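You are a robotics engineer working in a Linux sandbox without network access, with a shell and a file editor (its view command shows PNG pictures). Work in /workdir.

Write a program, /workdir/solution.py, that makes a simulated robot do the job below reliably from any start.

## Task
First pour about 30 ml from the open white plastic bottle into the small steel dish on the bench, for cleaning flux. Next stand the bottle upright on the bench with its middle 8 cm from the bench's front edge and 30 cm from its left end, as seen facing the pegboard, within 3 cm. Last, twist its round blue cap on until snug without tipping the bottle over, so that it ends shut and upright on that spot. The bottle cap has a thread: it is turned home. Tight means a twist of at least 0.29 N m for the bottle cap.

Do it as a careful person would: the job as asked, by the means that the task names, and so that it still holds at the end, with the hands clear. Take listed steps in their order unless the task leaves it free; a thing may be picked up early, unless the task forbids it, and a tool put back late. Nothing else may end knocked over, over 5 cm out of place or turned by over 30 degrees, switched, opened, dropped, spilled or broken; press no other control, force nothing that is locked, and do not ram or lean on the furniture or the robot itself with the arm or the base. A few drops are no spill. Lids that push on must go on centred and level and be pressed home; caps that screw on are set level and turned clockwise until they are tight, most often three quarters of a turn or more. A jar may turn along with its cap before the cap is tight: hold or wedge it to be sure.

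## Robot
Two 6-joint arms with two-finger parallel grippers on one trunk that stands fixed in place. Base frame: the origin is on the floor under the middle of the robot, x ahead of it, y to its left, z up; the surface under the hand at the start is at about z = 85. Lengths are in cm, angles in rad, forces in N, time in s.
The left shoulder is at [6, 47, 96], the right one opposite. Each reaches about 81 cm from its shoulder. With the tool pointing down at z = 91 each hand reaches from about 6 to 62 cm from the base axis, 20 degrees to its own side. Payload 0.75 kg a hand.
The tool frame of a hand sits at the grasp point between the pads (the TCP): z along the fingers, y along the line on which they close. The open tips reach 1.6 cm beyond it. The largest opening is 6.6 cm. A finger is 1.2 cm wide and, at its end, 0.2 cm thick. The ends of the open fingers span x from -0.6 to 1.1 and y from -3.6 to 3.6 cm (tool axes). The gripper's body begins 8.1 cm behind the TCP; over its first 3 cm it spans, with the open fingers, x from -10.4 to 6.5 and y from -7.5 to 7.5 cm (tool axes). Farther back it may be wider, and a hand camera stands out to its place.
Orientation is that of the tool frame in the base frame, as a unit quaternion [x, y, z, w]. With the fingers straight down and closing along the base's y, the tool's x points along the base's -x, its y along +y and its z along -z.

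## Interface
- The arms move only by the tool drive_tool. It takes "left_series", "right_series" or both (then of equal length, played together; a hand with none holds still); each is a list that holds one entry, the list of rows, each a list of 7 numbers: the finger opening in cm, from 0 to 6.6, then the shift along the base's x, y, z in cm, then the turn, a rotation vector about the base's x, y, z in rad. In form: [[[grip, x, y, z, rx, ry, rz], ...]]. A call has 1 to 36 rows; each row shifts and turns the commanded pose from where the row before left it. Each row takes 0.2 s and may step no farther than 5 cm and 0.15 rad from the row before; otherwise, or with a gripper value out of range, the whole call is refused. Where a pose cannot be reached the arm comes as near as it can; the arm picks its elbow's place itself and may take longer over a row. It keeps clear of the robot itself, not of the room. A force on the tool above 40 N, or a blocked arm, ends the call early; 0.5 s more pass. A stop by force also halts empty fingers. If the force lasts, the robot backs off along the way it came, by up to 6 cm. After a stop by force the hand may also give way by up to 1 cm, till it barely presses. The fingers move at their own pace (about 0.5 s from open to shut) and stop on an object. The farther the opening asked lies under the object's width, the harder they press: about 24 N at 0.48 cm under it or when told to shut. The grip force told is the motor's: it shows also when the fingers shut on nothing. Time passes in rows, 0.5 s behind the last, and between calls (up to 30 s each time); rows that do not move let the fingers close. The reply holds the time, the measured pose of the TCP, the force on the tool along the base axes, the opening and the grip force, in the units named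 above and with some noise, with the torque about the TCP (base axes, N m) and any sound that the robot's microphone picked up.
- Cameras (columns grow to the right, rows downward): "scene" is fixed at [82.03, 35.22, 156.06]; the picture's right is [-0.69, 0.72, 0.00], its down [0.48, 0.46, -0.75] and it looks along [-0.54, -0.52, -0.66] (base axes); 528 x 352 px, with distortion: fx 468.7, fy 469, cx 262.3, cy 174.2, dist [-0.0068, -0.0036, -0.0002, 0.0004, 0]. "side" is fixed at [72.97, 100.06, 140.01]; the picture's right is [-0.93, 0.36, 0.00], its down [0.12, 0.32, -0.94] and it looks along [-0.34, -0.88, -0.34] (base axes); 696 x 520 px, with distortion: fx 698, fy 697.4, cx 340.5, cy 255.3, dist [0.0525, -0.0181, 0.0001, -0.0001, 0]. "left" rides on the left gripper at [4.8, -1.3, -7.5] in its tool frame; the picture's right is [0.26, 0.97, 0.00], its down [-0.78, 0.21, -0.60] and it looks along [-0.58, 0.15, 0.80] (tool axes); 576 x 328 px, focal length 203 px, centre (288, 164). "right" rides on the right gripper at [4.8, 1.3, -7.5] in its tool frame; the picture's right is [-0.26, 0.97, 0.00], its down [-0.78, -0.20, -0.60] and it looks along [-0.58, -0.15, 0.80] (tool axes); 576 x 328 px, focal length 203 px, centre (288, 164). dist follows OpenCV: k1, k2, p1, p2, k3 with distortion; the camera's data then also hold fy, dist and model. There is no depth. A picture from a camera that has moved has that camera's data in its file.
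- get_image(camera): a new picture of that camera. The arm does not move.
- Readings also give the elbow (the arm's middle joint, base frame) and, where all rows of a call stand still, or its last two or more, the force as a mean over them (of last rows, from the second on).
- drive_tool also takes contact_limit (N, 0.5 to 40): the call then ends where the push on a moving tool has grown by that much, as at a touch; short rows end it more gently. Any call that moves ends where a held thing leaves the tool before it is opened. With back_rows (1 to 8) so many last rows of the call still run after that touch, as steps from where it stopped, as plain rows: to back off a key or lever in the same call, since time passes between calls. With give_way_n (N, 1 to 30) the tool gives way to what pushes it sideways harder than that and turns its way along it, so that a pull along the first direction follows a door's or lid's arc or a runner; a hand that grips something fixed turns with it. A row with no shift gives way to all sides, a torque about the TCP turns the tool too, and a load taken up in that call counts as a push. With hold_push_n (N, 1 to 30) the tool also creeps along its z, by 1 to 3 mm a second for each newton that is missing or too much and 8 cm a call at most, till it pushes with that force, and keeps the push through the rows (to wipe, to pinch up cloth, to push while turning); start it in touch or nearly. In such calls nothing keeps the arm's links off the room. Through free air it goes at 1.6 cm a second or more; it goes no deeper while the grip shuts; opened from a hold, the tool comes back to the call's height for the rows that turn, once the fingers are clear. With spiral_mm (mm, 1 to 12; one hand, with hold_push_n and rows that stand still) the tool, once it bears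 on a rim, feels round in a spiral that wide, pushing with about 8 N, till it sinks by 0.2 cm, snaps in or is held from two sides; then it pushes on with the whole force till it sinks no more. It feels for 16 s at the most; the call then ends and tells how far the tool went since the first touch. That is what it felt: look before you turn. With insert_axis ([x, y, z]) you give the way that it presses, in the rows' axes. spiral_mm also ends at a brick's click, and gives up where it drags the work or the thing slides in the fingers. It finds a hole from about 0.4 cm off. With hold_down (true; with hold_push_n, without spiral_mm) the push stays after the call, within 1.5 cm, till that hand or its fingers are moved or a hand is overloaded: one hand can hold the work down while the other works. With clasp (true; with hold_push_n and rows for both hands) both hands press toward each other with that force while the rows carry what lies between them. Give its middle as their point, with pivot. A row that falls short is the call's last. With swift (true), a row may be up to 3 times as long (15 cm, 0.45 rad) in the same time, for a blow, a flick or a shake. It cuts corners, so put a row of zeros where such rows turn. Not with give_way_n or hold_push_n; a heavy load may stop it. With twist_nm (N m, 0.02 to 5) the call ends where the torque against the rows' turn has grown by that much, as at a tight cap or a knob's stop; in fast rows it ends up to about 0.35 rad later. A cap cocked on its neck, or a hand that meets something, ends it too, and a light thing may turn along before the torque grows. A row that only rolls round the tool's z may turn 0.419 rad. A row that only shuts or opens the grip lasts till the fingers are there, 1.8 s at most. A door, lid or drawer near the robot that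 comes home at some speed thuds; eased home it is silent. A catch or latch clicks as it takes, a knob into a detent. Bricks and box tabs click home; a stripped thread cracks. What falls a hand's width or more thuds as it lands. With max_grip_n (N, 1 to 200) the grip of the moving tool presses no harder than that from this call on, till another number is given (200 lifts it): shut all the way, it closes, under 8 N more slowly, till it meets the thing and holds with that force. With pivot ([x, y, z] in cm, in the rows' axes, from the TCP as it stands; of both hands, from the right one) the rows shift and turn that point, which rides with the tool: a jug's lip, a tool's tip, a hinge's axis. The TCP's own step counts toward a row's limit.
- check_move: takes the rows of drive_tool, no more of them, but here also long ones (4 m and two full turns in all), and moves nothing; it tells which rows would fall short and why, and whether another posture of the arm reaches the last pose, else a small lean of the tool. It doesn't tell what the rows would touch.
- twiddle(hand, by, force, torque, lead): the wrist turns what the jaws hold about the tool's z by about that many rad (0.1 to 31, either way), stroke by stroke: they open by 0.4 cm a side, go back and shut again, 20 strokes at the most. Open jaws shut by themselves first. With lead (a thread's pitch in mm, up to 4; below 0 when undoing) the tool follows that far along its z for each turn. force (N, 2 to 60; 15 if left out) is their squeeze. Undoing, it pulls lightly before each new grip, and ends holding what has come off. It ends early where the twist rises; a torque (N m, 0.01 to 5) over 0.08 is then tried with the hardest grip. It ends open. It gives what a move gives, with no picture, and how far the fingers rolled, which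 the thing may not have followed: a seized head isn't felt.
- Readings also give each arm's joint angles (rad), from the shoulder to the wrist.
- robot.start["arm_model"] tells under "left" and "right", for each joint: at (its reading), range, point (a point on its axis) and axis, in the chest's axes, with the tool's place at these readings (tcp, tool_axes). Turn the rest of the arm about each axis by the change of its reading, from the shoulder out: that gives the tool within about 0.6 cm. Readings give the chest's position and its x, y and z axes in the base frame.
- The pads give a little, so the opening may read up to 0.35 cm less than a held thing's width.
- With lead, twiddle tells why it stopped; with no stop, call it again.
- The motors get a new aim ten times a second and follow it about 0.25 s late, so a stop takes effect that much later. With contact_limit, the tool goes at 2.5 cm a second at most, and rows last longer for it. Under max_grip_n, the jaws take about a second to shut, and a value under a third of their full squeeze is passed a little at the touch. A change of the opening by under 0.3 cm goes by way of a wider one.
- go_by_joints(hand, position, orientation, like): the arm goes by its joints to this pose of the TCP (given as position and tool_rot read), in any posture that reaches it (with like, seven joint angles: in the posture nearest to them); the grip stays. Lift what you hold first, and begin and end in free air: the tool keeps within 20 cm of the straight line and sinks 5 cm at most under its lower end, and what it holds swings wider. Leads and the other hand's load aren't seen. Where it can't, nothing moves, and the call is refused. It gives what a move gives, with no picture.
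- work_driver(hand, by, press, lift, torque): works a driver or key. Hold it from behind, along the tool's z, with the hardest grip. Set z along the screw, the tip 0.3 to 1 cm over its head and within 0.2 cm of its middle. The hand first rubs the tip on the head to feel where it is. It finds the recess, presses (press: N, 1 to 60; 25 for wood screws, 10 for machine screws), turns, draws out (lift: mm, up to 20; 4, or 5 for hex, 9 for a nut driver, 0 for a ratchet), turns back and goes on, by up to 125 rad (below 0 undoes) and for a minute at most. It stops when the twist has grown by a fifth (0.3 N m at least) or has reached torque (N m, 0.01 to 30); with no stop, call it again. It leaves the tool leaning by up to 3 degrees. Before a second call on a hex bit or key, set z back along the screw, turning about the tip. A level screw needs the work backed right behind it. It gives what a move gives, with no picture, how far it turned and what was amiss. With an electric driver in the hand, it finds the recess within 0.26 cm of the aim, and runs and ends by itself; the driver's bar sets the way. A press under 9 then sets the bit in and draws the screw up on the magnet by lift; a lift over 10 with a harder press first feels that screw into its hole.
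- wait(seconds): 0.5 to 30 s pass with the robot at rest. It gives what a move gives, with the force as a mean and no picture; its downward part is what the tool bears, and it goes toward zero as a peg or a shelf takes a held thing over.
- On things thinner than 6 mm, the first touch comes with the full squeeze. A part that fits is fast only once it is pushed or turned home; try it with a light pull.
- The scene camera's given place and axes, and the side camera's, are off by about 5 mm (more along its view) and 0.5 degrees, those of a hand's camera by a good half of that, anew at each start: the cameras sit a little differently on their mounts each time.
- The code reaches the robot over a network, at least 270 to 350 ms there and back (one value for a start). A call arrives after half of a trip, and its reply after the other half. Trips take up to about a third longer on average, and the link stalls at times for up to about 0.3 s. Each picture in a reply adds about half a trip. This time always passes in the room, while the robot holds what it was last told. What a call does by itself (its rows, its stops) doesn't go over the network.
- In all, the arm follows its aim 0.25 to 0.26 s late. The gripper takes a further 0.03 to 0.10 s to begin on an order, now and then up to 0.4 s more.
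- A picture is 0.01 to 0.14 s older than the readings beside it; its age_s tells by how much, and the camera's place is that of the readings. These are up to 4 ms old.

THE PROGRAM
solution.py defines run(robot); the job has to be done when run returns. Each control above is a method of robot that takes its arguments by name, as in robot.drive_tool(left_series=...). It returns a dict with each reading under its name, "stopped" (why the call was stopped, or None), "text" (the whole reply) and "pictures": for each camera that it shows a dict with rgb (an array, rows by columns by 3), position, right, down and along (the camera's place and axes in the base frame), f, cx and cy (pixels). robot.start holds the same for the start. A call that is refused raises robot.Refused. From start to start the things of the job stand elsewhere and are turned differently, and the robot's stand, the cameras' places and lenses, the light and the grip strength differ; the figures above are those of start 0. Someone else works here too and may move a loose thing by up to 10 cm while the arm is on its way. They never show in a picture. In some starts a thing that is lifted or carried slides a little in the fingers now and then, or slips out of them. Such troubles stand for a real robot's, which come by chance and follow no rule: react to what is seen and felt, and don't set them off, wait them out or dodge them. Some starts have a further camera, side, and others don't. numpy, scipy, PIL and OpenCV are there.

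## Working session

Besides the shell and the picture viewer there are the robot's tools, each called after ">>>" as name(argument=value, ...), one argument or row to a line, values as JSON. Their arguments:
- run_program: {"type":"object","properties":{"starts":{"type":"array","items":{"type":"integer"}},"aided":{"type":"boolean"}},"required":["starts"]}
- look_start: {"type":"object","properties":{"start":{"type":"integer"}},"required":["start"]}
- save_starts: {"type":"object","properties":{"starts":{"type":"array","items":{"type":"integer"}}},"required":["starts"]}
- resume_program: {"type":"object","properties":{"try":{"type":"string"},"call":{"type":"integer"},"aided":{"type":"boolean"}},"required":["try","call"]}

Start 0 reads:
time_s: 0.0
left_position: [28.09, 7.32, 108.72]
left_tool_rot: [0.001, 1.0, 0.006, -0.003]
left_wrist_force: [-0.1, 0.6, -0.1]
left_wrist_torque: [-0.02, -0.01, -0.01]
left_opening: 6.59
left_finger_force: 0.2
left_joint angles: [1.063, 0.374, 0.0, 0.963, 0.0, 1.817, 1.061]
left_elbow: [14.0, 32.59, 121.94]
right_position: [31.25, -16.77, 110.95]
right_tool_rot: [0.0, 1.0, -0.004, -0.003]
right_wrist_force: [-0.2, 0.0, 0.2]
right_wrist_torque: [-0.03, 0.04, -0.03]
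right_opening: 6.61
right_finger_force: 0.1
right_joint angles: [0.876, 0.145, 0.0, 1.22, 0.0, 1.787, 0.874]
right_elbow: [12.55, -39.17, 124.83]
chest position: [0.01, -0.02, 95.99]
chest axes: [[1.0, -0.0002, 0.0], [0.0002, 1.0, 0.0], [0.0, 0.0, 1.0]]
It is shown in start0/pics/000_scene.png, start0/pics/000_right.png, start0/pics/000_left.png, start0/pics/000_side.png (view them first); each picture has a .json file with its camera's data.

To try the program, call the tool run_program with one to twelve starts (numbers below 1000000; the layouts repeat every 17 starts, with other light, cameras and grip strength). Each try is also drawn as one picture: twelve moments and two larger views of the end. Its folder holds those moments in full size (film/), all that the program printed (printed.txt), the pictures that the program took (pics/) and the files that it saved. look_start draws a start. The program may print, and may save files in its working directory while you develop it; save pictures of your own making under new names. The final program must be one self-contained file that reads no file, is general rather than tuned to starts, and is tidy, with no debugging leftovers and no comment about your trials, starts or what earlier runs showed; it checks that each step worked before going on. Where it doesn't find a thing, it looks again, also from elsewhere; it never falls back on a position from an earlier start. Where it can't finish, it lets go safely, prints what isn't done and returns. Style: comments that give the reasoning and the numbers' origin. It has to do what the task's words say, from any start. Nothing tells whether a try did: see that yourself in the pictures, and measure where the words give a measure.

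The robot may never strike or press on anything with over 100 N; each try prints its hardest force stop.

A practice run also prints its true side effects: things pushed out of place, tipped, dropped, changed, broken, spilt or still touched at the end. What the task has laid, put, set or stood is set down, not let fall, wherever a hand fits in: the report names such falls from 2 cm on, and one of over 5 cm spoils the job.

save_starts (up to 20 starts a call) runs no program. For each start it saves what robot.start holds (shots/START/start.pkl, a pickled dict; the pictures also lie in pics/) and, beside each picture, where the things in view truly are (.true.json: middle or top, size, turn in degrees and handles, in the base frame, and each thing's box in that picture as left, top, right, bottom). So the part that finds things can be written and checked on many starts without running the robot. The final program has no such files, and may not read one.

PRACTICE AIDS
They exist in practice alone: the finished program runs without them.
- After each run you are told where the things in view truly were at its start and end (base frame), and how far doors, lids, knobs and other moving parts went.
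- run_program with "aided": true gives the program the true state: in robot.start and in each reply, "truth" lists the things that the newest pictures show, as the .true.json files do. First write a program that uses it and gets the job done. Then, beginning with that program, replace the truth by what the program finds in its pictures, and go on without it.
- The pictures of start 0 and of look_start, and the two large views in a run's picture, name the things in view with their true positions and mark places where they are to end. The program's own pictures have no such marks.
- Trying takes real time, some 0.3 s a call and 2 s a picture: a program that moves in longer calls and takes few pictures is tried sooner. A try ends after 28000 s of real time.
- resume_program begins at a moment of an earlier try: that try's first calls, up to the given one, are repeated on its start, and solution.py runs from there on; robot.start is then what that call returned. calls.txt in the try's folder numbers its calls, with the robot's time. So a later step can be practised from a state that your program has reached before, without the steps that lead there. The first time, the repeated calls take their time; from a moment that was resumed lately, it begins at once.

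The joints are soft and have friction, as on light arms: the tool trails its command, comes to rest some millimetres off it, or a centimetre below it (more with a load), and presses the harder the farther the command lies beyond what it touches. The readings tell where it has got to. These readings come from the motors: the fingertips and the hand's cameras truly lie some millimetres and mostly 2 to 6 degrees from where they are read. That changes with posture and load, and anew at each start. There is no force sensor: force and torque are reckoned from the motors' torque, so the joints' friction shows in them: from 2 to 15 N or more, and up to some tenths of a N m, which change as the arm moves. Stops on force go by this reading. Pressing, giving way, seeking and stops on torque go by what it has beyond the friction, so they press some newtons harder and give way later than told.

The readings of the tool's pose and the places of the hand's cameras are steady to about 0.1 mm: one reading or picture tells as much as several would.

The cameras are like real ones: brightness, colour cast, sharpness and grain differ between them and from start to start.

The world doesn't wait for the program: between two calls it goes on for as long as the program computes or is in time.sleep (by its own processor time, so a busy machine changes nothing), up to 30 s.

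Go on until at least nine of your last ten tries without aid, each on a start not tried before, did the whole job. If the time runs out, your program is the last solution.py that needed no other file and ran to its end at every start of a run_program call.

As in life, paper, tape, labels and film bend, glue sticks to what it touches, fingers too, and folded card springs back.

```bash
cd /workdir; ls -laR . | head -50; cat start0/pics/*.json; nproc; free -g; python3 -c "import cv2, scipy, numpy; print(cv2.__version__, scipy.__version__, numpy.__version__)"
```

```text
.:
total 16
drwxr-xr-x  4 agent agent 4096 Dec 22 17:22 .
drwxr-xr-x 22 root  root  4096 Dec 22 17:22 ..
drwxr-xr-x  2 agent agent 4096 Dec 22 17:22 pics
drwxr-xr-x  3 agent agent 4096 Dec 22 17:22 start0

./pics:
total 8
drwxr-xr-x 2 agent agent 4096 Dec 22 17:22 .
drwxr-xr-x 4 agent agent 4096 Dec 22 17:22 ..

./start0:
total 12
drwxr-xr-x 3 agent agent 4096 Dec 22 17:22 .
drwxr-xr-x 4 agent agent 4096 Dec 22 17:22 ..
drwxr-xr-x 2 agent agent 4096 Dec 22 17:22 pics

./start0/pics:
total 1228
drwxr-xr-x 2 agent agent   4096 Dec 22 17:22 .
drwxr-xr-x 3 agent agent   4096 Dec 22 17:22 ..
-rw-r--r-- 1 agent agent    192 Jan  1  1970 000_left.json
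-rw-r--r-- 1 agent agent 236819 Jan  1  1970 000_left.png
-rw-r--r-- 1 agent agent    198 Jan  1  1970 000_right.json
-rw-r--r-- 1 agent agent 267932 Jan  1  1970 000_right.png
-rw-r--r-- 1 agent agent    274 Jan  1  1970 000_scene.json
-rw-r--r-- 1 agent agent 277911 Jan  1  1970 000_scene.png
-rw-r--r-- 1 agent agent    275 Jan  1  1970 000_side.json
-rw-r--r-- 1 agent agent 443190 Jan  1  1970 000_side.png
{"position": [23.3, 5.94, 116.21], "right": [-0.2554, 0.9668, 0.0129], "down": [0.7795, 0.198, 0.5943], "along": [0.5719, 0.1618, -0.8042], "f": 203.4, "cx": 288.0, "cy": 164.0, "age_s": 0.05}{"position": [26.65, -15.41, 118.39], "right": [0.2543, 0.9671, -0.0099], "down": [0.7797, -0.199, 0.5936], "along": [0.5721, -0.1587, -0.8047], "f": 203.4, "cx": 288.0, "cy": 164.0, "age_s": 0.023}{"position": [82.03, 35.22, 156.06], "right": [-0.6921, 0.7218, 0.0], "down": [0.4767, 0.457, -0.7509], "along": [-0.542, -0.5197, -0.6604], "f": 468.7, "cx": 262.3, "cy": 174.2, "fy": 469.0, "dist": [-0.0068, -0.0036, -0.0002, 0.0004, 0], "model": "radial", "age_s": 0.067}{"position": [72.97, 100.06, 140.01], "right": [-0.932, 0.3625, 0.0], "down": [0.1242, 0.3193, -0.9395], "along": [-0.3405, -0.8756, -0.3426], "f": 698.0, "cx": 340.5, "cy": 255.3, "fy": 697.4, "dist": [0.0525, -0.0181, 0.0001, -0.0001, 0], "model": "radial", "age_s": 0.043}2
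               total        used        free      shared  buff/cache   available
Mem:               3           0           3           0           0           3
Swap:              0           0           0
4.12.0 1.16.1 2.3.5
```

View /workdir/start0/pics/000_scene.png

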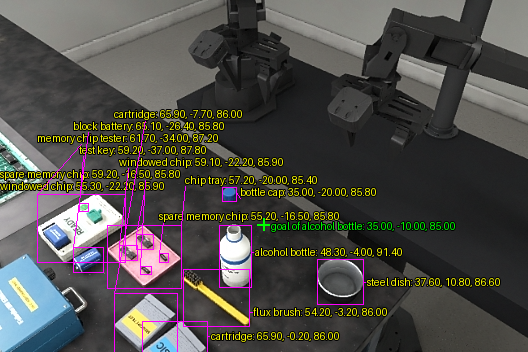

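View /workdir/start0/pics/000_side.png

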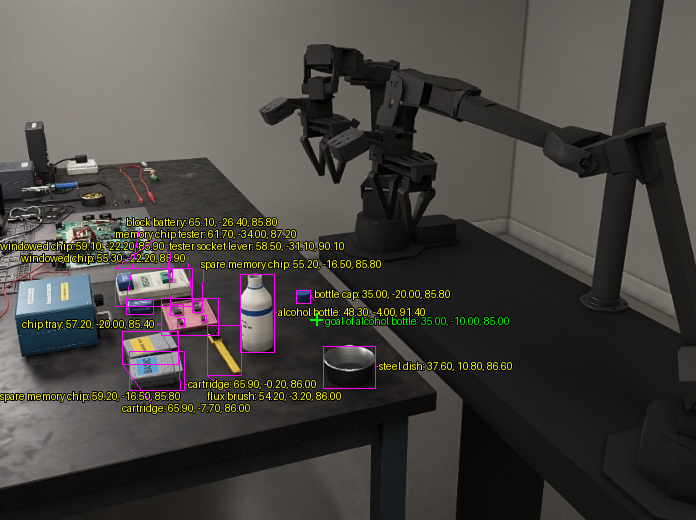

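View /workdir/start0/pics/000_left.png

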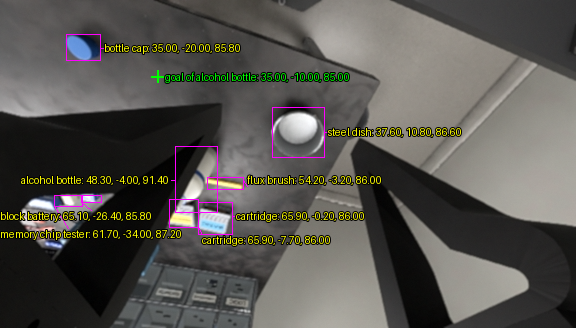

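View /workdir/start0/pics/000_right.png

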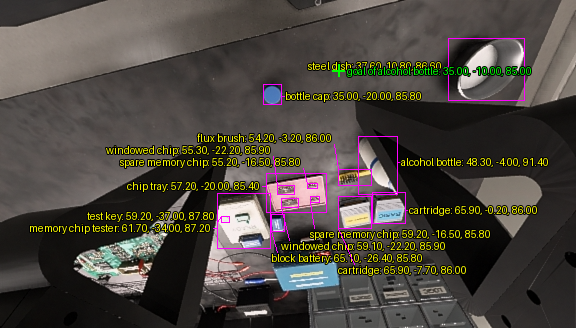

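>>> save_starts(
  starts=[0,1,2,3,4,5,6,7,8,9,10,11,12,13,14,15,16],
)

```text
shots/0: start.pkl, pics/000_scene.true.json, pics/000_right.true.json, pics/000_left.true.json, pics/000_side.true.json
shots/1: start.pkl, pics/000_scene.true.json, pics/000_right.true.json, pics/000_left.true.json, pics/000_side.true.json
shots/2: start.pkl, pics/000_scene.true.json, pics/000_right.true.json, pics/000_left.true.json, pics/000_side.true.json
shots/3: start.pkl, pics/000_scene.true.json, pics/000_right.true.json, pics/000_left.true.json, pics/000_side.true.json
shots/4: start.pkl, pics/000_scene.true.json, pics/000_right.true.json, pics/000_left.true.json, pics/000_side.true.json
shots/5: start.pkl, pics/000_scene.true.json, pics/000_right.true.json, pics/000_left.true.json, pics/000_side.true.json
shots/6: start.pkl, pics/000_scene.true.json, pics/000_right.true.json, pics/000_left.true.json, pics/000_side.true.json
shots/7: start.pkl, pics/000_scene.true.json, pics/000_right.true.json, pics/000_left.true.json, pics/000_side.true.json
shots/8: start.pkl, pics/000_scene.true.json, pics/000_right.true.json, pics/000_left.true.json, pics/000_side.true.json
shots/9: start.pkl, pics/000_scene.true.json, pics/000_right.true.json, pics/000_left.true.json, pics/000_side.true.json
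shots/10: start.pkl, pics/000_scene.true.json, pics/000_right.true.json, pics/000_left.true.json, pics/000_side.true.json
shots/11: start.pkl, pics/000_scene.true.json, pics/000_right.true.json, pics/000_left.true.json, pics/000_side.true.json
shots/12: start.pkl, pics/000_scene.true.json, pics/000_right.true.json, pics/000_left.true.json, pics/000_side.true.json
shots/13: start.pkl, pics/000_scene.true.json, pics/000_right.true.json, pics/000_left.true.json, pics/000_side.true.json
shots/14: start.pkl, pics/000_scene.true.json, pics/000_right.true.json, pics/000_left.true.json, pics/000_side.true.json
shots/15: start.pkl, pics/000_scene.true.json, pics/000_right.true.json, pics/000_left.true.json, pics/000_side.true.json
shots/16: start.pkl, pics/000_scene.true.json, pics/000_right.true.json, pics/000_left.true.json, pics/000_side.true.json
```

```bash
cd /workdir; ls -R shots/0 shots/1; cat shots/0/pics/000_scene.true.json; python3 -c "
import pickle
d=pickle.load(open('shots/0/start.pkl','rb'))
for k,v in d.items():
    if k!='pictures': print(k,':',v)
for k,v in d['pictures'].items():
    print(k,{a:(b if a!='rgb' else b.shape) for a,b in v.items()})
"
```

```text
shots/0:
pics
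start.pkl

shots/0/pics:
000_left.json
000_left.png
000_left.true.json
000_right.json
000_right.png
000_right.true.json
000_scene.json
000_scene.png
000_scene.true.json
000_side.json
000_side.png
000_side.true.json

shots/1:
pics
start.pkl

shots/1/pics:
000_left.json
000_left.png
000_left.true.json
000_right.json
000_right.png
000_right.true.json
000_scene.json
000_scene.png
000_scene.true.json
000_side.json
000_side.png
000_side.true.json
{"time_s": 0.0, "things": [{"name": "alcohol bottle", "centre": [48.3, -4.0, 91.4], "size": [5.2, 5.2, 12.8], "yaw": 78.0, "tilt": 0, "foot_top_z": [85.0, 97.8], "box": [219, 225, 251, 287]}, {"name": "steel dish", "centre": [37.6, 10.8, 86.6], "size": [8.0, 7.8, 3.3], "yaw": -155.0, "tilt": 0, "foot_top_z": [85.0, 88.3], "box": [317, 259, 363, 304]}, {"name": "bench left end", "top": [46.0, 0.0, 85.0], "size": [34.0, 26.0], "yaw": -90.0}, {"name": "bottle cap", "centre": [35.0, -20.0, 85.8], "size": [2.8, 2.8, 1.6], "yaw": -90.0, "tilt": 0, "foot_top_z": [85.0, 86.6], "box": [222, 187, 236, 201]}, {"name": "spare memory chip", "centre": [55.2, -16.5, 85.8], "size": [2.0, 0.8, 0.7], "yaw": -95.0, "tilt": 0, "foot_top_z": [85.5, 86.2], "box": [159, 253, 168, 262]}, {"name": "windowed chip", "centre": [55.3, -22.2, 85.9], "size": [3.7, 1.5, 0.7], "yaw": -92.0, "tilt": 0, "foot_top_z": [85.5, 86.2], "box": [136, 234, 153, 249]}, {"name": "flux brush", "centre": [54.2, -3.2, 86.0], "size": [15.0, 1.8, 2.0], "yaw": -86.0, "tilt": 0, "foot_top_z": [85.0, 87.0], "box": [183, 269, 249, 326]}, {"name": "chip tray", "centre": [57.2, -20.0, 85.4], "size": [12.0, 8.4, 0.9], "yaw": -90.0, "tilt": 0, "foot_top_z": [85.0, 85.9], "box": [107, 225, 181, 288]}, {"name": "tester socket lever", "centre": [58.5, -31.1, 90.1], "moves": "turns", "axis": [0.0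, -1.0, 0.0], "pivot": [58.5, -31.1, 88.3], "now": 0.0, "shut_open": [0.0, 85.0]}, {"name": "spare memory chip", "centre": [59.2, -16.5, 85.8], "size": [2.0, 0.8, 0.7], "yaw": -86.0, "tilt": 0, "foot_top_z": [85.5, 86.2], "box": [140, 266, 151, 274]}, {"name": "windowed chip", "centre": [59.1, -22.2, 85.9], "size": [3.7, 1.5, 0.7], "yaw": -87.0, "tilt": 0, "foot_top_z": [85.5, 86.2], "box": [119, 245, 137, 260]}, {"name": "test key", "centre": [59.2, -37.0, 87.8], "handles": [[59.2, -37.0, 87.9]], "moves": "slides", "axis": [0.0, 0.0, -1.0], "now": -0.0, "shut_open": [0.0, 0.2], "box": [79, 203, 88, 211]}, {"name": "memory chip tester", "centre": [61.7, -34.0, 87.2], "size": [10.0, 13.5, 4.4], "yaw": -90.0, "tilt": 0, "foot_top_z": [85.0, 89.4], "box": [37, 194, 125, 262]}, {"name": "block battery", "centre": [65.1, -26.4, 85.8], "size": [4.5, 2.6, 1.7], "yaw": -6.0, "tilt": 0, "foot_top_z": [85.0, 86.7], "box": [73, 247, 103, 272]}, {"name": "cartridge", "centre": [65.9, -7.7, 86.0], "size": [6.5, 2.1, 6.8], "yaw": -85.0, "tilt": 90, "foot_top_z": [85.0, 87.1], "box": [114, 293, 177, 352]}, {"name": "cartridge", "centre": [65.9, -0.2, 86.0], "size": [6.5, 2.1, 6.8], "yaw": -93.0, "tilt": 90, "foot_top_z": [85.0, 87.1], "box": [142, 321, 207, 353]}]}stopped : None
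text : time_s: 0.0
left_position: [28.09, 7.32, 108.72]
left_tool_rot: [0.001, 1.0, 0.006, -0.003]
left_wrist_force: [-0.1, 0.6, -0.1]
left_wrist_torque: [-0.02, -0.01, -0.01]
left_opening: 6.59
left_finger_force: 0.2
left_joint angles: [1.063, 0.374, 0.0, 0.963, 0.0, 1.817, 1.061]
left_elbow: [14.0, 32.59, 121.94]
right_position: [31.25, -16.77, 110.95]
right_tool_rot: [0.0, 1.0, -0.004, -0.003]
right_wrist_force: [-0.2, 0.0, 0.2]
right_wrist_torque: [-0.03, 0.04, -0.03]
right_opening: 6.61
right_finger_force: 0.1
right_joint angles: [0.876, 0.145, 0.0, 1.22, 0.0, 1.787, 0.874]
right_elbow: [12.55, -39.17, 124.83]
chest position: [0.01, -0.02, 95.99]
chest axes: [[1.0, -0.0002, 0.0], [0.0002, 1.0, 0.0], [0.0, 0.0, 1.0]]
time_s : 0.0
left_position : [28.09, 7.32, 108.72]
left_tool_rot : [0.001, 1.0, 0.006, -0.003]
left_wrist_force : [-0.1, 0.6, -0.1]
left_wrist_torque : [-0.02, -0.01, -0.01]
left_opening : 6.59
left_finger_force : 0.2
left_joint angles : [1.063, 0.374, 0.0, 0.963, 0.0, 1.817, 1.061]
left_elbow : [14.0, 32.59, 121.94]
right_position : [31.25, -16.77, 110.95]
right_tool_rot : [0.0, 1.0, -0.004, -0.003]
right_wrist_force : [-0.2, 0.0, 0.2]
right_wrist_torque : [-0.03, 0.04, -0.03]
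right_opening : 6.61
right_finger_force : 0.1
right_joint angles : [0.876, 0.145, 0.0, 1.22, 0.0, 1.787, 0.874]
right_elbow : [12.55, -39.17, 124.83]
chest position : [0.01, -0.02, 95.99]
chest axes : [[1.0, -0.0002, 0.0], [0.0002, 1.0, 0.0], [0.0, 0.0, 1.0]]
arm_model : {'left': {'at': [1.06291, 0.3735, 0.0, 0.9636, 0.0, 1.81776, 1.06099], 'range': [[-3.05433, 3.05433], [-1.81514, 1.22173], [0.0, 0.0], [0.03491, 3.10669], [-3.05433, 3.05433], [-1.8326, 2.19911], [-3.05433, 3.05433]], 'point': [[6.0, 47.0, -4.81], [6.0, 47.0, 0.0], [6.0, 47.0, 0.0], [14.02, 32.59, 25.76], [23.48, 15.59, 30.39], [28.21, 7.09, 32.7], [28.15, 7.21, 22.23]], 'axis': [[0.0, 0.0, -1.0], [0.8738, 0.4863, 0.0], [0.0, 0.0, 0.0], [0.8738, 0.4863, 0.0], [-0.4731, 0.85, -0.2315], [0.8738, 0.4863, -0.0001], [0.0065, -0.0116, 0.9999]], 'slides': [False, False, False, False, False, False, False], 'tcp': [28.09, 7.32, 12.73], 'tool_axes': [[-1.0, 0.0012, 0.0058], [0.0013, 0.9999, 0.0116], [-0.0057, 0.0116, -0.9999]]}, 'right': {'at': [0.87598, 0.14573, 0.0, 1.21999, -0.00052, 1.78687, 0.87389], 'range': [[-3.05433, 3.05433], [-1.81514, 1.22173], [0.0, 0.0], [0.03491, 3.10669], [-3.05433, 3.05433], [-1.8326, 2.19911], [-3.05433, 3.05433]], 'point': [[6.0, -47.0, -4.8], [6.0, -47.0, 0.0], [6.0, -47.0, 0.0], [12.56, -39.13, 28.82], [25.1, -24.09, 32.89], [31.37, -16.57, 34.93], [31.3, -16.66, 24.45]], 'axis': [[0.0, 0.0, 1.0], [-0.7681, 0.6403, 0.0], [0.0, 0.0, 0.0], [-0.7681, 0.6403, 0.0], [0.6269, 0.752, 0.2036], [-0.7681, 0.6404, -0.0005], [-0.0067, -0.0088, -0.9999]], 'slides': [False, False, False, False, False, False, False], 'tcp': [31.24, -16.74, 14.95], 'tool_axes': [[-1.0, -0.0011, 0.0059], [-0.0011, 1.0, -0.0088], [-0.0059, -0.0088, -0.9999]]}}
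scene {'position': array([ 82.03,  35.22, 156.06]), 'right': array([-0.6921,  0.7218,  0.    ]), 'down': array([ 0.4767,  0.457 , -0.7509]), 'along': array([-0.542 , -0.5197, -0.6604]), 'f': 468.7, 'cx': 262.3, 'cy': 174.2, 'fy': 469.0, 'dist': array([-0.0068, -0.0036, -0.0002,  0.0004,  0.    ]), 'model': 'radial', 'age_s': 0.067, 'rgb': (352, 528, 3)}
right {'position': array([ 26.65, -15.41, 118.39]), 'right': array([ 0.2543,  0.9671, -0.0099]), 'down': array([ 0.7797, -0.199 ,  0.5936]), 'along': array([ 0.5721, -0.1587, -0.8047]), 'f': 203.4, 'cx': 288.0, 'cy': 164.0, 'age_s': 0.023, 'rgb': (328, 576, 3)}
left {'position': array([ 23.3 ,   5.94, 116.21]), 'right': array([-0.2554,  0.9668,  0.0129]), 'down': array([0.7795, 0.198 , 0.5943]), 'along': array([ 0.5719,  0.1618, -0.8042]), 'f': 203.4, 'cx': 288.0, 'cy': 164.0, 'age_s': 0.05, 'rgb': (328, 576, 3)}
side {'position': array([ 72.97, 100.06, 140.01]), 'right': array([-0.932 ,  0.3625,  0.    ]), 'down': array([ 0.1242,  0.3193, -0.9395]), 'along': array([-0.3405, -0.8756, -0.3426]), 'f': 698.0, 'cx': 340.5, 'cy': 255.3, 'fy': 697.4, 'dist': array([ 0.0525, -0.0181,  0.0001, -0.0001,  0.    ]), 'model': 'radial', 'age_s': 0.043, 'rgb': (520, 696, 3)}
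```

```bash
cd /workdir; cat > tab.py <<'E'
import pickle, json, glob, sys, numpy as np
for s in map(int,sys.argv[1:]):
    d=pickle.load(open(f'shots/{s}/start.pkl','rb'))
    T={}
    for f in glob.glob(f'shots/{s}/pics/*.true.json'):
        for t in json.load(open(f))['things']:
            T.setdefault(t['name'],t)
    g=lambda n:(T[n].get('centre',T[n].get('top')),T[n]['size'],T[n]['yaw']) if n in T else None
    print(s,list(d['pictures']),'L',d['left_position'],'R',d['right_position'],'chest',d['chest position'])
    for n in ['alcohol bottle','steel dish','bottle cap','bench left end','flux brush']: print('    ',n,g(n))
    print('    scene',d['pictures']['scene']['position'],d['pictures']['scene']['along'],d['pictures']['scene']['f'],d['pictures']['scene']['rgb'].shape, 'side', d['pictures'].get('side',{}).get('position'))
E
python3 tab.py $(seq 0 16); python3 - <<'E'
import cv2, numpy as np, pickle
ims=[]
for s in range(17):
    d=pickle.load(open(f'/workdir/shots/{s}/start.pkl','rb'))
    im=cv2.resize(d['pictures']['scene']['rgb'],(528,352))[:,:,::-1].copy()
    cv2.putText(im,str(s),(5,20),0,0.7,(0,255,255),2)
    ims.append(im)
ims.append(np.zeros_like(ims[0]))
cv2.imwrite('/tmp/a.png',np.vstack([np.hstack(ims[i*3:i*3+3]) for i in range(3)]))
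cv2.imwrite('/tmp/b.png',np.vstack([np.hstack(ims[i*3:i*3+3]) for i in range(3,6)]))
E
```

```text
0 ['scene', 'right', 'left', 'side'] L [28.09, 7.32, 108.72] R [31.25, -16.77, 110.95] chest [0.01, -0.02, 95.99]
     alcohol bottle ([48.3, -4.0, 91.4], [5.2, 5.2, 12.8], 78.0)
     steel dish ([37.6, 10.8, 86.6], [8.0, 7.8, 3.3], -155.0)
     bottle cap ([35.0, -20.0, 85.8], [2.8, 2.8, 1.6], -90.0)
     bench left end ([46.0, 0.0, 85.0], [34.0, 26.0], -90.0)
     flux brush ([54.2, -3.2, 86.0], [15.0, 1.8, 2.0], -86.0)
    scene [ 82.03  35.22 156.06] [-0.542  -0.5197 -0.6604] 468.7 (352, 528, 3) side [ 72.97 100.06 140.01]
1 ['scene', 'right', 'left', 'side'] L [30.82, 17.56, 108.83] R [27.93, -7.82, 108.74] chest [0.0, 0.01, 96.0]
     alcohol bottle ([41.1, 3.0, 91.4], [5.2, 5.2, 12.8], -84.0)
     steel dish ([42.1, 20.4, 86.6], [8.0, 7.8, 3.3], 90.0)
     bottle cap ([35.0, -15.0, 85.8], [2.8, 2.8, 1.6], -90.0)
     bench left end ([46.0, 5.0, 85.0], [34.0, 26.0], -90.0)
     flux brush ([54.2, 14.0, 86.0], [15.0, 1.8, 2.0], -86.0)
    scene [ 79.51  -4.75 168.99] [-0.5274  0.0959 -0.8442] 385.4 (352, 528, 3) side [ 84.06 -56.54 119.8 ]
2 ['scene', 'right', 'left', 'side'] L [30.35, 18.32, 108.84] R [26.97, -10.66, 108.77] chest [0.0, 0.0, 96.0]
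     alcohol bottle ([28.4, 8.2, 91.4], [5.2, 5.2, 12.8], 166.0)
     steel dish ([40.8, 14.9, 86.6], [8.0, 7.8, 3.3], 1.0)
     bottle cap ([30.0, -15.0, 85.8], [2.8, 2.8, 1.6], -90.0)
     bench left end ([41.0, 5.0, 85.0], [34.0, 26.0], -90.0)
     flux brush ([49.2, 12.5, 86.0], [15.0, 1.8, 2.0], -86.0)
    scene [ 75.6  -28.44 160.37] [-0.567   0.3202 -0.7589] 360.6 (352, 528, 3) side [ 82.3  -97.08 124.71]
3 ['scene', 'right', 'left', 'side'] L [30.65, 17.91, 108.84] R [28.05, -7.28, 108.74] chest [-0.0, 0.0, 95.99]
     alcohol bottle ([37.6, 8.4, 91.4], [5.2, 5.2, 12.8], 119.0)
     steel dish ([28.8, 20.5, 86.6], [8.0, 7.8, 3.3], 87.0)
     bottle cap ([30.0, -15.0, 85.8], [2.8, 2.8, 1.6], -90.0)
     bench left end ([41.0, 5.0, 85.0], [34.0, 26.0], -90.0)
     flux brush ([49.2, 11.1, 86.0], [15.0, 1.8, 2.0], -86.0)
    scene [ 84.61 -25.02 153.55] [-0.6877  0.2561 -0.6794] 354.5 (352, 528, 3) side [  66.68 -103.34  125.1 ]
4 ['scene', 'right', 'left', 'side'] L [28.4, 5.98, 108.74] R [34.65, -23.38, 108.89] chest [-0.01, 0.02, 96.02]
     alcohol bottle ([42.1, -8.4, 91.4], [5.2, 5.2, 12.8], -153.0)
     steel dish ([42.6, 13.4, 86.6], [8.0, 7.8, 3.3], 84.0)
     bottle cap ([30.0, -15.0, 85.8], [2.8, 2.8, 1.6], -90.0)
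     bench left end ([41.0, 5.0, 85.0], [34.0, 26.0], -90.0)
     flux brush ([54.2, 5.0, 86.0], [15.0, 1.8, 2.0], -86.0)
    scene [ 81.23  39.55 145.66] [-0.6374 -0.5088 -0.5787] 468.7 (352, 528, 3) side [-24.37 -49.41 131.88]
5 ['scene', 'right', 'left', 'side'] L [28.36, 6.32, 108.68] R [28.96, -20.5, 113.36] chest [-0.01, 0.0, 96.0]
     alcohol bottle ([43.5, -7.2, 91.4], [5.2, 5.2, 12.8], -175.0)
     steel dish ([42.9, 14.8, 86.6], [8.0, 7.8, 3.3], -78.0)
     bottle cap ([30.0, -15.0, 85.8], [2.8, 2.8, 1.6], -90.0)
     bench left end ([41.0, 5.0, 85.0], [34.0, 26.0], -90.0)
     flux brush ([49.2, 1.1, 86.0], [15.0, 1.8, 2.0], -86.0)
    scene [ 71.26 -21.69 166.45] [-0.4748  0.2586 -0.8413] 400.5 (352, 528, 3) side [-13.81 -62.46 119.29]
6 ['scene', 'right', 'left', 'side'] L [27.5, 9.16, 108.77] R [30.15, -18.66, 113.62] chest [-0.01, -0.03, 95.99]
     alcohol bottle ([43.1, -7.4, 91.4], [5.2, 5.2, 12.8], 122.0)
     steel dish ([27.5, 5.8, 86.6], [8.0, 7.8, 3.3], -124.0)
     bottle cap ([30.0, -15.0, 85.8], [2.8, 2.8, 1.6], -90.0)
     bench left end ([41.0, 5.0, 85.0], [34.0, 26.0], -90.0)
     flux brush ([53.0, 5.0, 86.0], [15.0, 1.8, 2.0], -86.0)
    scene [ 12.74 100.27 160.2 ] [ 0.096  -0.8514 -0.5156] 468.7 (352, 528, 3) side [ 53.77  75.08 120.93]
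7 ['scene', 'right', 'left', 'side'] L [31.71, 15.85, 108.83] R [26.39, -11.96, 112.74] chest [-0.0, 0.01, 95.98]
     alcohol bottle ([31.0, 5.3, 91.4], [5.2, 5.2, 12.8], 117.0)
     steel dish ([41.8, 14.0, 86.6], [8.0, 7.8, 3.3], 7.0)
     bottle cap ([30.0, -15.0, 85.8], [2.8, 2.8, 1.6], -90.0)
     bench left end ([41.0, 5.0, 85.0], [34.0, 26.0], -90.0)
     flux brush ([49.2, 12.1, 86.0], [15.0, 1.8, 2.0], -86.0)
    scene [-20.22  45.83 146.7 ] [ 0.5376 -0.6089 -0.5833] 468.7 (352, 528, 3) side [ 43.63 -74.27 117.08]
8 ['scene', 'right', 'left', 'side'] L [27.42, 9.39, 108.81] R [27.38, -9.63, 108.78] chest [0.01, 0.01, 96.01]
     alcohol bottle ([31.2, 5.2, 91.4], [5.2, 5.2, 12.8], -95.0)
     steel dish ([31.4, 14.9, 86.6], [8.0, 7.8, 3.3], -29.0)
     bottle cap ([30.0, -20.0, 85.8], [2.8, 2.8, 1.6], -90.0)
     bench left end ([41.0, 0.0, 85.0], [34.0, 26.0], -90.0)
     flux brush ([49.2, 8.4, 86.0], [15.0, 1.8, 2.0], -86.0)
    scene [ 58.45  47.53 160.57] [-0.3905 -0.5875 -0.7088] 468.7 (352, 528, 3) side [ 57.91 -67.88 136.48]
9 ['scene', 'right', 'left', 'side'] L [33.34, 71.15, 107.69] R [27.47, -9.28, 111.01] chest [0.0, -0.02, 96.0]
     alcohol bottle ([48.5, 5.9, 91.4], [5.2, 5.2, 12.8], 82.0)
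     steel dish ([32.5, 6.5, 86.6], [8.0, 7.8, 3.3], 39.0)
     bottle cap ([35.0, -20.0, 85.8], [2.8, 2.8, 1.6], -90.0)
     bench left end ([46.0, 0.0, 85.0], [34.0, 26.0], -90.0)
     flux brush ([57.0, 0.0, 86.0], [15.0, 1.8, 2.0], -86.0)
    scene [ 93.28 -25.65 162.14] [-0.5882  0.3551 -0.7266] 368.5 (352, 528, 3) side [-21.63 -51.6  129.22]
10 ['scene', 'right', 'left', 'side'] L [28.07, 7.35, 108.73] R [29.84, -19.21, 114.53] chest [-0.0, 0.01, 95.99]
     alcohol bottle ([44.8, -1.0, 91.4], [5.2, 5.2, 12.8], -100.0)
     steel dish ([33.4, 5.9, 86.6], [8.0, 7.8, 3.3], -134.0)
     bottle cap ([30.0, -15.0, 85.8], [2.8, 2.8, 1.6], -90.0)
     bench left end ([41.0, 5.0, 85.0], [34.0, 26.0], -90.0)
     flux brush ([52.4, 5.0, 86.0], [15.0, 1.8, 2.0], -86.0)
    scene [ 92.67 -63.35 172.72] [-0.577   0.4968 -0.6483] 468.7 (352, 528, 3) side [ 47.55  76.14 119.78]
11 ['scene', 'right', 'left', 'side'] L [30.9, 17.41, 108.88] R [26.16, -12.56, 108.82] chest [-0.0, 0.0, 96.0]
     alcohol bottle ([41.5, 4.6, 91.4], [5.2, 5.2, 12.8], 168.0)
     steel dish ([29.9, 18.0, 86.6], [8.0, 7.8, 3.3], -115.0)
     bottle cap ([30.0, -15.0, 85.8], [2.8, 2.8, 1.6], -90.0)
     bench left end ([41.0, 5.0, 85.0], [34.0, 26.0], -90.0)
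     flux brush ([49.2, 10.8, 86.0], [15.0, 1.8, 2.0], -86.0)
    scene [ 24.48  68.67 147.19] [-0.014  -0.7985 -0.6018] 468.7 (352, 528, 3) side [ 93.3   90.09 139.9 ]
12 ['scene', 'right', 'left', 'side'] L [28.68, 4.68, 108.67] R [28.64, -20.88, 115.35] chest [-0.02, 0.0, 96.01]
     alcohol bottle ([42.9, -9.6, 91.4], [5.2, 5.2, 12.8], -93.0)
     steel dish ([31.8, 4.2, 86.6], [8.0, 7.8, 3.3], 174.0)
     bottle cap ([30.0, -15.0, 85.8], [2.8, 2.8, 1.6], -90.0)
     bench left end ([41.0, 5.0, 85.0], [34.0, 26.0], -90.0)
     flux brush ([49.2, -0.1, 86.0], [15.0, 1.8, 2.0], -86.0)
    scene [ 75.65 -35.97 155.6 ] [-0.5859  0.3875 -0.7118] 366.1 (352, 528, 3) side [ 43.   -75.61 115.62]
13 ['scene', 'right', 'left', 'side'] L [34.6, 23.55, 108.89] R [28.06, -7.28, 108.73] chest [-0.01, -0.01, 95.99]
     alcohol bottle ([41.3, 13.8, 91.4], [5.2, 5.2, 12.8], -39.0)
     steel dish ([29.0, 16.1, 86.6], [8.0, 7.8, 3.3], -92.0)
     bottle cap ([30.0, -10.0, 85.8], [2.8, 2.8, 1.6], -90.0)
     bench left end ([41.0, 10.0, 85.0], [34.0, 26.0], -90.0)
     flux brush ([49.2, 13.1, 86.0], [15.0, 1.8, 2.0], -86.0)
    scene [-23.18  43.39 147.49] [ 0.6011 -0.5431 -0.5863] 468.7 (352, 528, 3) side [ 83.24 -49.88 117.15]
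14 ['scene', 'right', 'left', 'side'] L [38.52, 29.58, 108.84] R [27.69, -8.63, 108.8] chest [0.01, 0.01, 96.0]
     alcohol bottle ([40.4, 8.2, 91.4], [5.2, 5.2, 12.8], -100.0)
     steel dish ([37.6, 23.3, 86.6], [8.0, 7.8, 3.3], -161.0)
     bottle cap ([30.0, -10.0, 85.8], [2.8, 2.8, 1.6], -90.0)
     bench left end ([41.0, 10.0, 85.0], [34.0, 26.0], -90.0)
     flux brush ([49.2, 19.0, 86.0], [15.0, 1.8, 2.0], -86.0)
    scene [-84.19  72.94 182.76] [ 0.7159 -0.4667 -0.5193] 468.7 (352, 528, 3) side [ 98.45 -22.45 128.44]
15 ['scene', 'right', 'left', 'side'] L [26.66, 11.47, 111.3] R [26.28, -12.17, 108.84] chest [0.02, 0.0, 95.99]
     alcohol bottle ([32.3, 2.8, 91.4], [5.2, 5.2, 12.8], 25.0)
     steel dish ([30.5, 18.2, 86.6], [8.0, 7.8, 3.3], 81.0)
     bottle cap ([30.0, -15.0, 85.8], [2.8, 2.8, 1.6], -90.0)
     bench left end ([41.0, 5.0, 85.0], [34.0, 26.0], -90.0)
     flux brush ([49.2, 7.9, 86.0], [15.0, 1.8, 2.0], -86.0)
    scene [ 78.84  35.89 155.94] [-0.5969 -0.4646 -0.6541] 468.7 (352, 528, 3) side [100.66 -16.46 132.66]
16 ['scene', 'right', 'left', 'side'] L [33.3, 25.37, 108.9] R [28.14, -7.12, 108.74] chest [-0.01, -0.0, 96.0]
     alcohol bottle ([41.8, 9.1, 91.4], [5.2, 5.2, 12.8], -78.0)
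     steel dish ([29.5, 22.1, 86.6], [8.0, 7.8, 3.3], 128.0)
     bottle cap ([30.0, -10.0, 85.8], [2.8, 2.8, 1.6], -90.0)
     bench left end ([41.0, 10.0, 85.0], [34.0, 26.0], -90.0)
     flux brush ([49.2, 16.4, 86.0], [15.0, 1.8, 2.0], -86.0)
    scene [ -6.98  41.   163.65] [ 0.3715 -0.4822 -0.7934] 468.7 (352, 528, 3) side [ 47.35 110.73 142.85]
```

View /tmp/a.png

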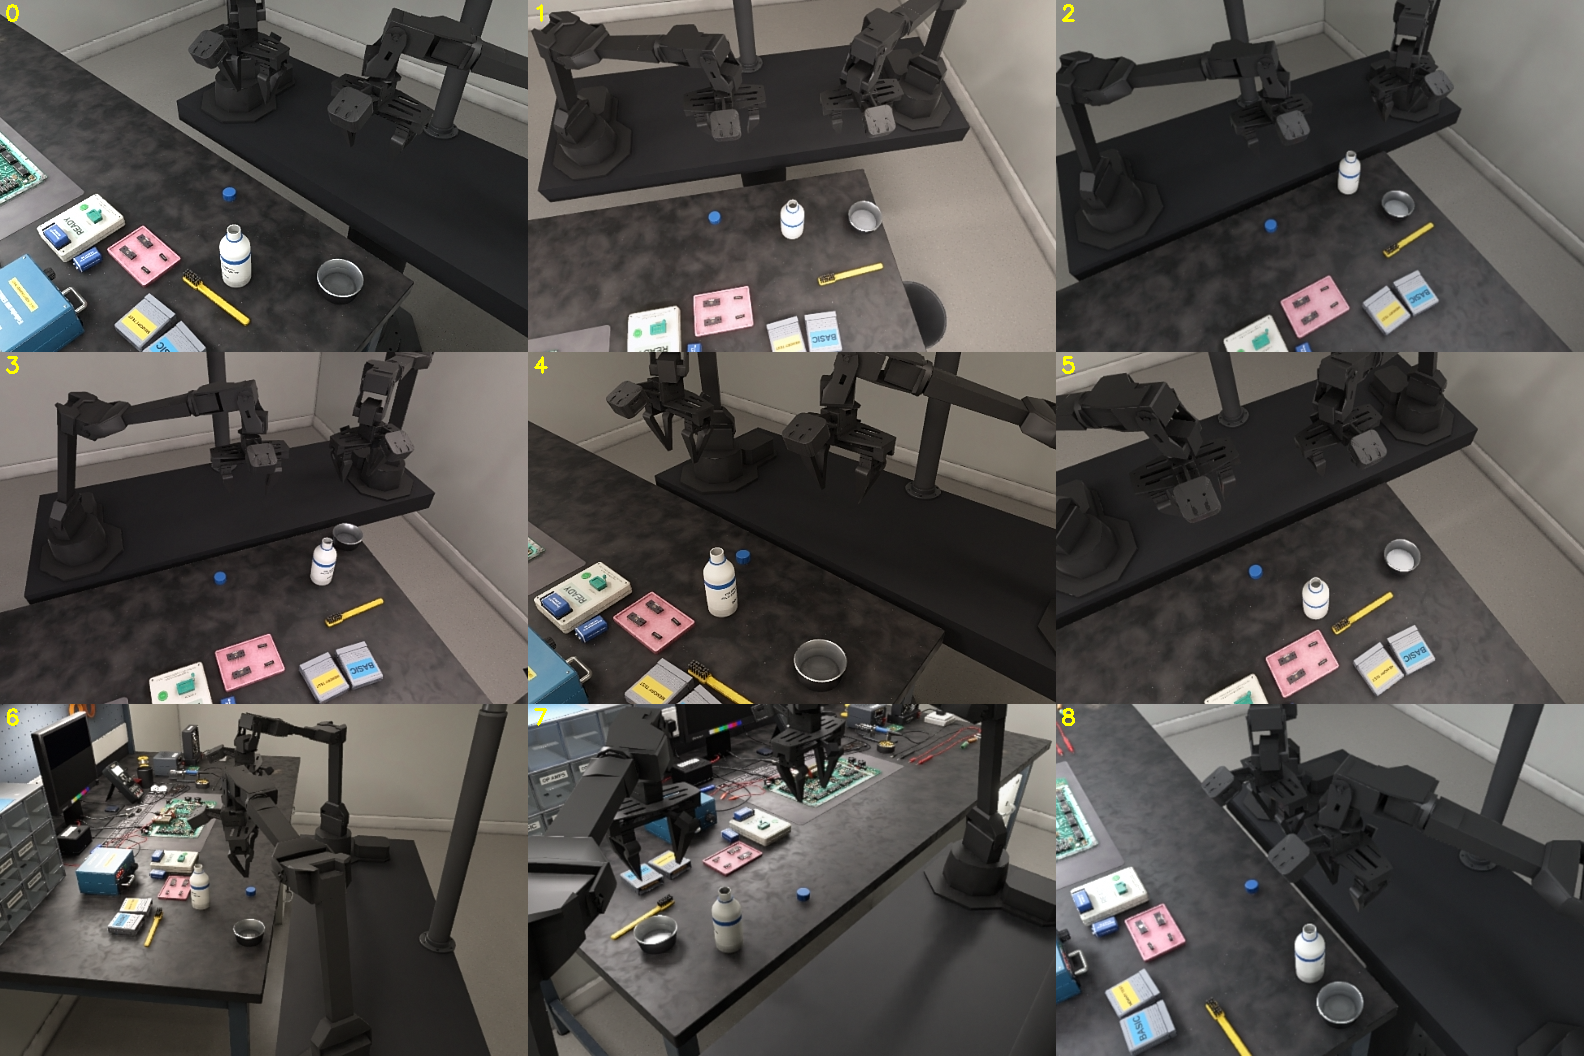

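View /tmp/b.png

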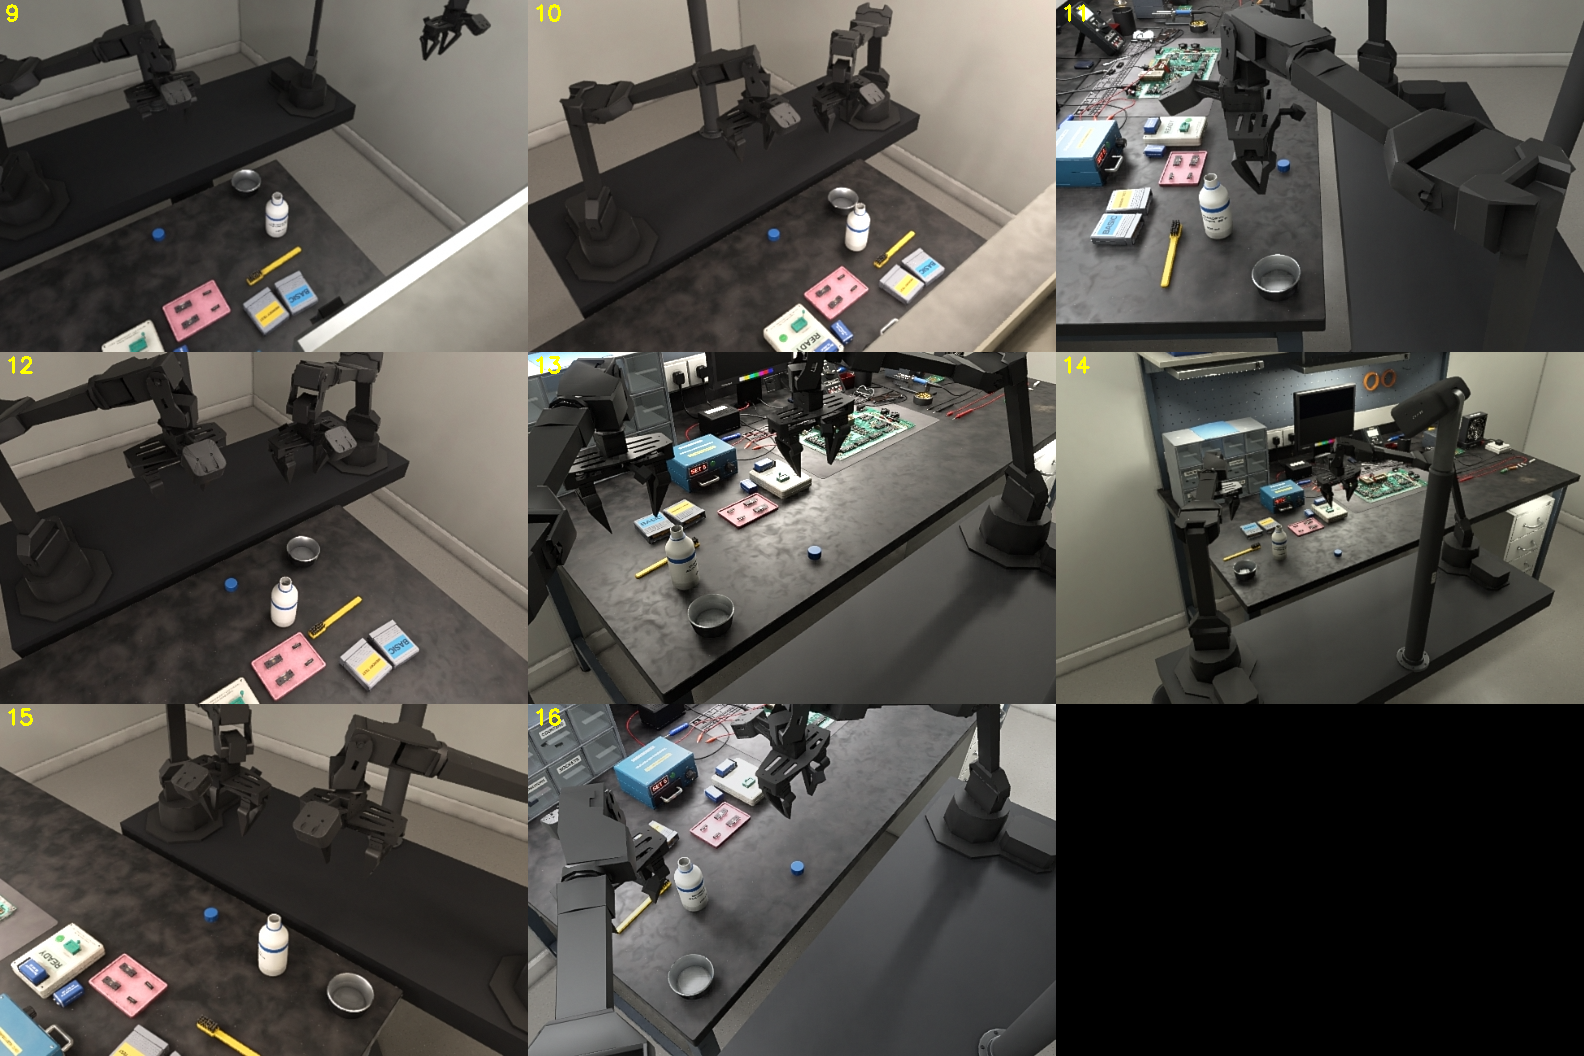

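```bash
cd /workdir; python3 - <<'E'
import cv2, numpy as np, pickle
ims=[]
for s in range(17):
    d=pickle.load(open(f'/workdir/shots/{s}/start.pkl','rb'))
    im=cv2.resize(d['pictures']['side']['rgb'],(464,347),interpolation=cv2.INTER_AREA)[:,:,::-1].copy()
    cv2.putText(im,str(s),(5,20),0,0.7,(0,255,255),2)
    ims.append(im)
    print(s,d['pictures']['side']['rgb'].shape,d['pictures']['side']['f'],d['pictures']['left']['f'],d['pictures']['left']['rgb'].shape, list(d['pictures']['left']))
ims+= [np.zeros_like(ims[0])]*3
cv2.imwrite('/tmp/a.png',np.vstack([np.hstack(ims[i*4:i*4+4]) for i in range(5)]))
d=pickle.load(open(f'/workdir/shots/0/start.pkl','rb'))
cv2.imwrite('/tmp/b.png',np.vstack([cv2.resize(d['pictures'][c]['rgb'][:,:,::-1],None,fx=2,fy=2,interpolation=cv2.INTER_CUBIC) for c in ('left','right')]))
E
```

```text
0 (520, 696, 3) 698.0 203.4 (328, 576, 3) ['position', 'right', 'down', 'along', 'f', 'cx', 'cy', 'age_s', 'rgb']
1 (520, 696, 3) 597.7 203.4 (328, 576, 3) ['position', 'right', 'down', 'along', 'f', 'cx', 'cy', 'age_s', 'rgb']
2 (520, 696, 3) 698.0 203.4 (328, 576, 3) ['position', 'right', 'down', 'along', 'f', 'cx', 'cy', 'age_s', 'rgb']
3 (520, 696, 3) 698.0 203.4 (328, 576, 3) ['position', 'right', 'down', 'along', 'f', 'cx', 'cy', 'age_s', 'rgb']
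4 (520, 696, 3) 698.0 203.4 (328, 576, 3) ['position', 'right', 'down', 'along', 'f', 'cx', 'cy', 'age_s', 'rgb']
5 (520, 696, 3) 698.0 203.4 (328, 576, 3) ['position', 'right', 'down', 'along', 'f', 'cx', 'cy', 'age_s', 'rgb']
6 (520, 696, 3) 692.0 203.4 (328, 576, 3) ['position', 'right', 'down', 'along', 'f', 'cx', 'cy', 'age_s', 'rgb']
7 (520, 696, 3) 689.3 203.4 (328, 576, 3) ['position', 'right', 'down', 'along', 'f', 'cx', 'cy', 'age_s', 'rgb']
8 (520, 696, 3) 571.7 203.4 (328, 576, 3) ['position', 'right', 'down', 'along', 'f', 'cx', 'cy', 'age_s', 'rgb']
9 (520, 696, 3) 698.0 203.4 (328, 576, 3) ['position', 'right', 'down', 'along', 'f', 'cx', 'cy', 'age_s', 'rgb']
10 (520, 696, 3) 665.7 203.4 (328, 576, 3) ['position', 'right', 'down', 'along', 'f', 'cx', 'cy', 'age_s', 'rgb']
11 (520, 696, 3) 698.0 203.4 (328, 576, 3) ['position', 'right', 'down', 'along', 'f', 'cx', 'cy', 'age_s', 'rgb']
12 (520, 696, 3) 682.6 203.4 (328, 576, 3) ['position', 'right', 'down', 'along', 'f', 'cx', 'cy', 'age_s', 'rgb']
13 (520, 696, 3) 606.5 203.4 (328, 576, 3) ['position', 'right', 'down', 'along', 'f', 'cx', 'cy', 'age_s', 'rgb']
14 (520, 696, 3) 580.5 203.4 (328, 576, 3) ['position', 'right', 'down', 'along', 'f', 'cx', 'cy', 'age_s', 'rgb']
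15 (520, 696, 3) 579.5 203.4 (328, 576, 3) ['position', 'right', 'down', 'along', 'f', 'cx', 'cy', 'age_s', 'rgb']
16 (520, 696, 3) 698.0 203.4 (328, 576, 3) ['position', 'right', 'down', 'along', 'f', 'cx', 'cy', 'age_s', 'rgb']
```

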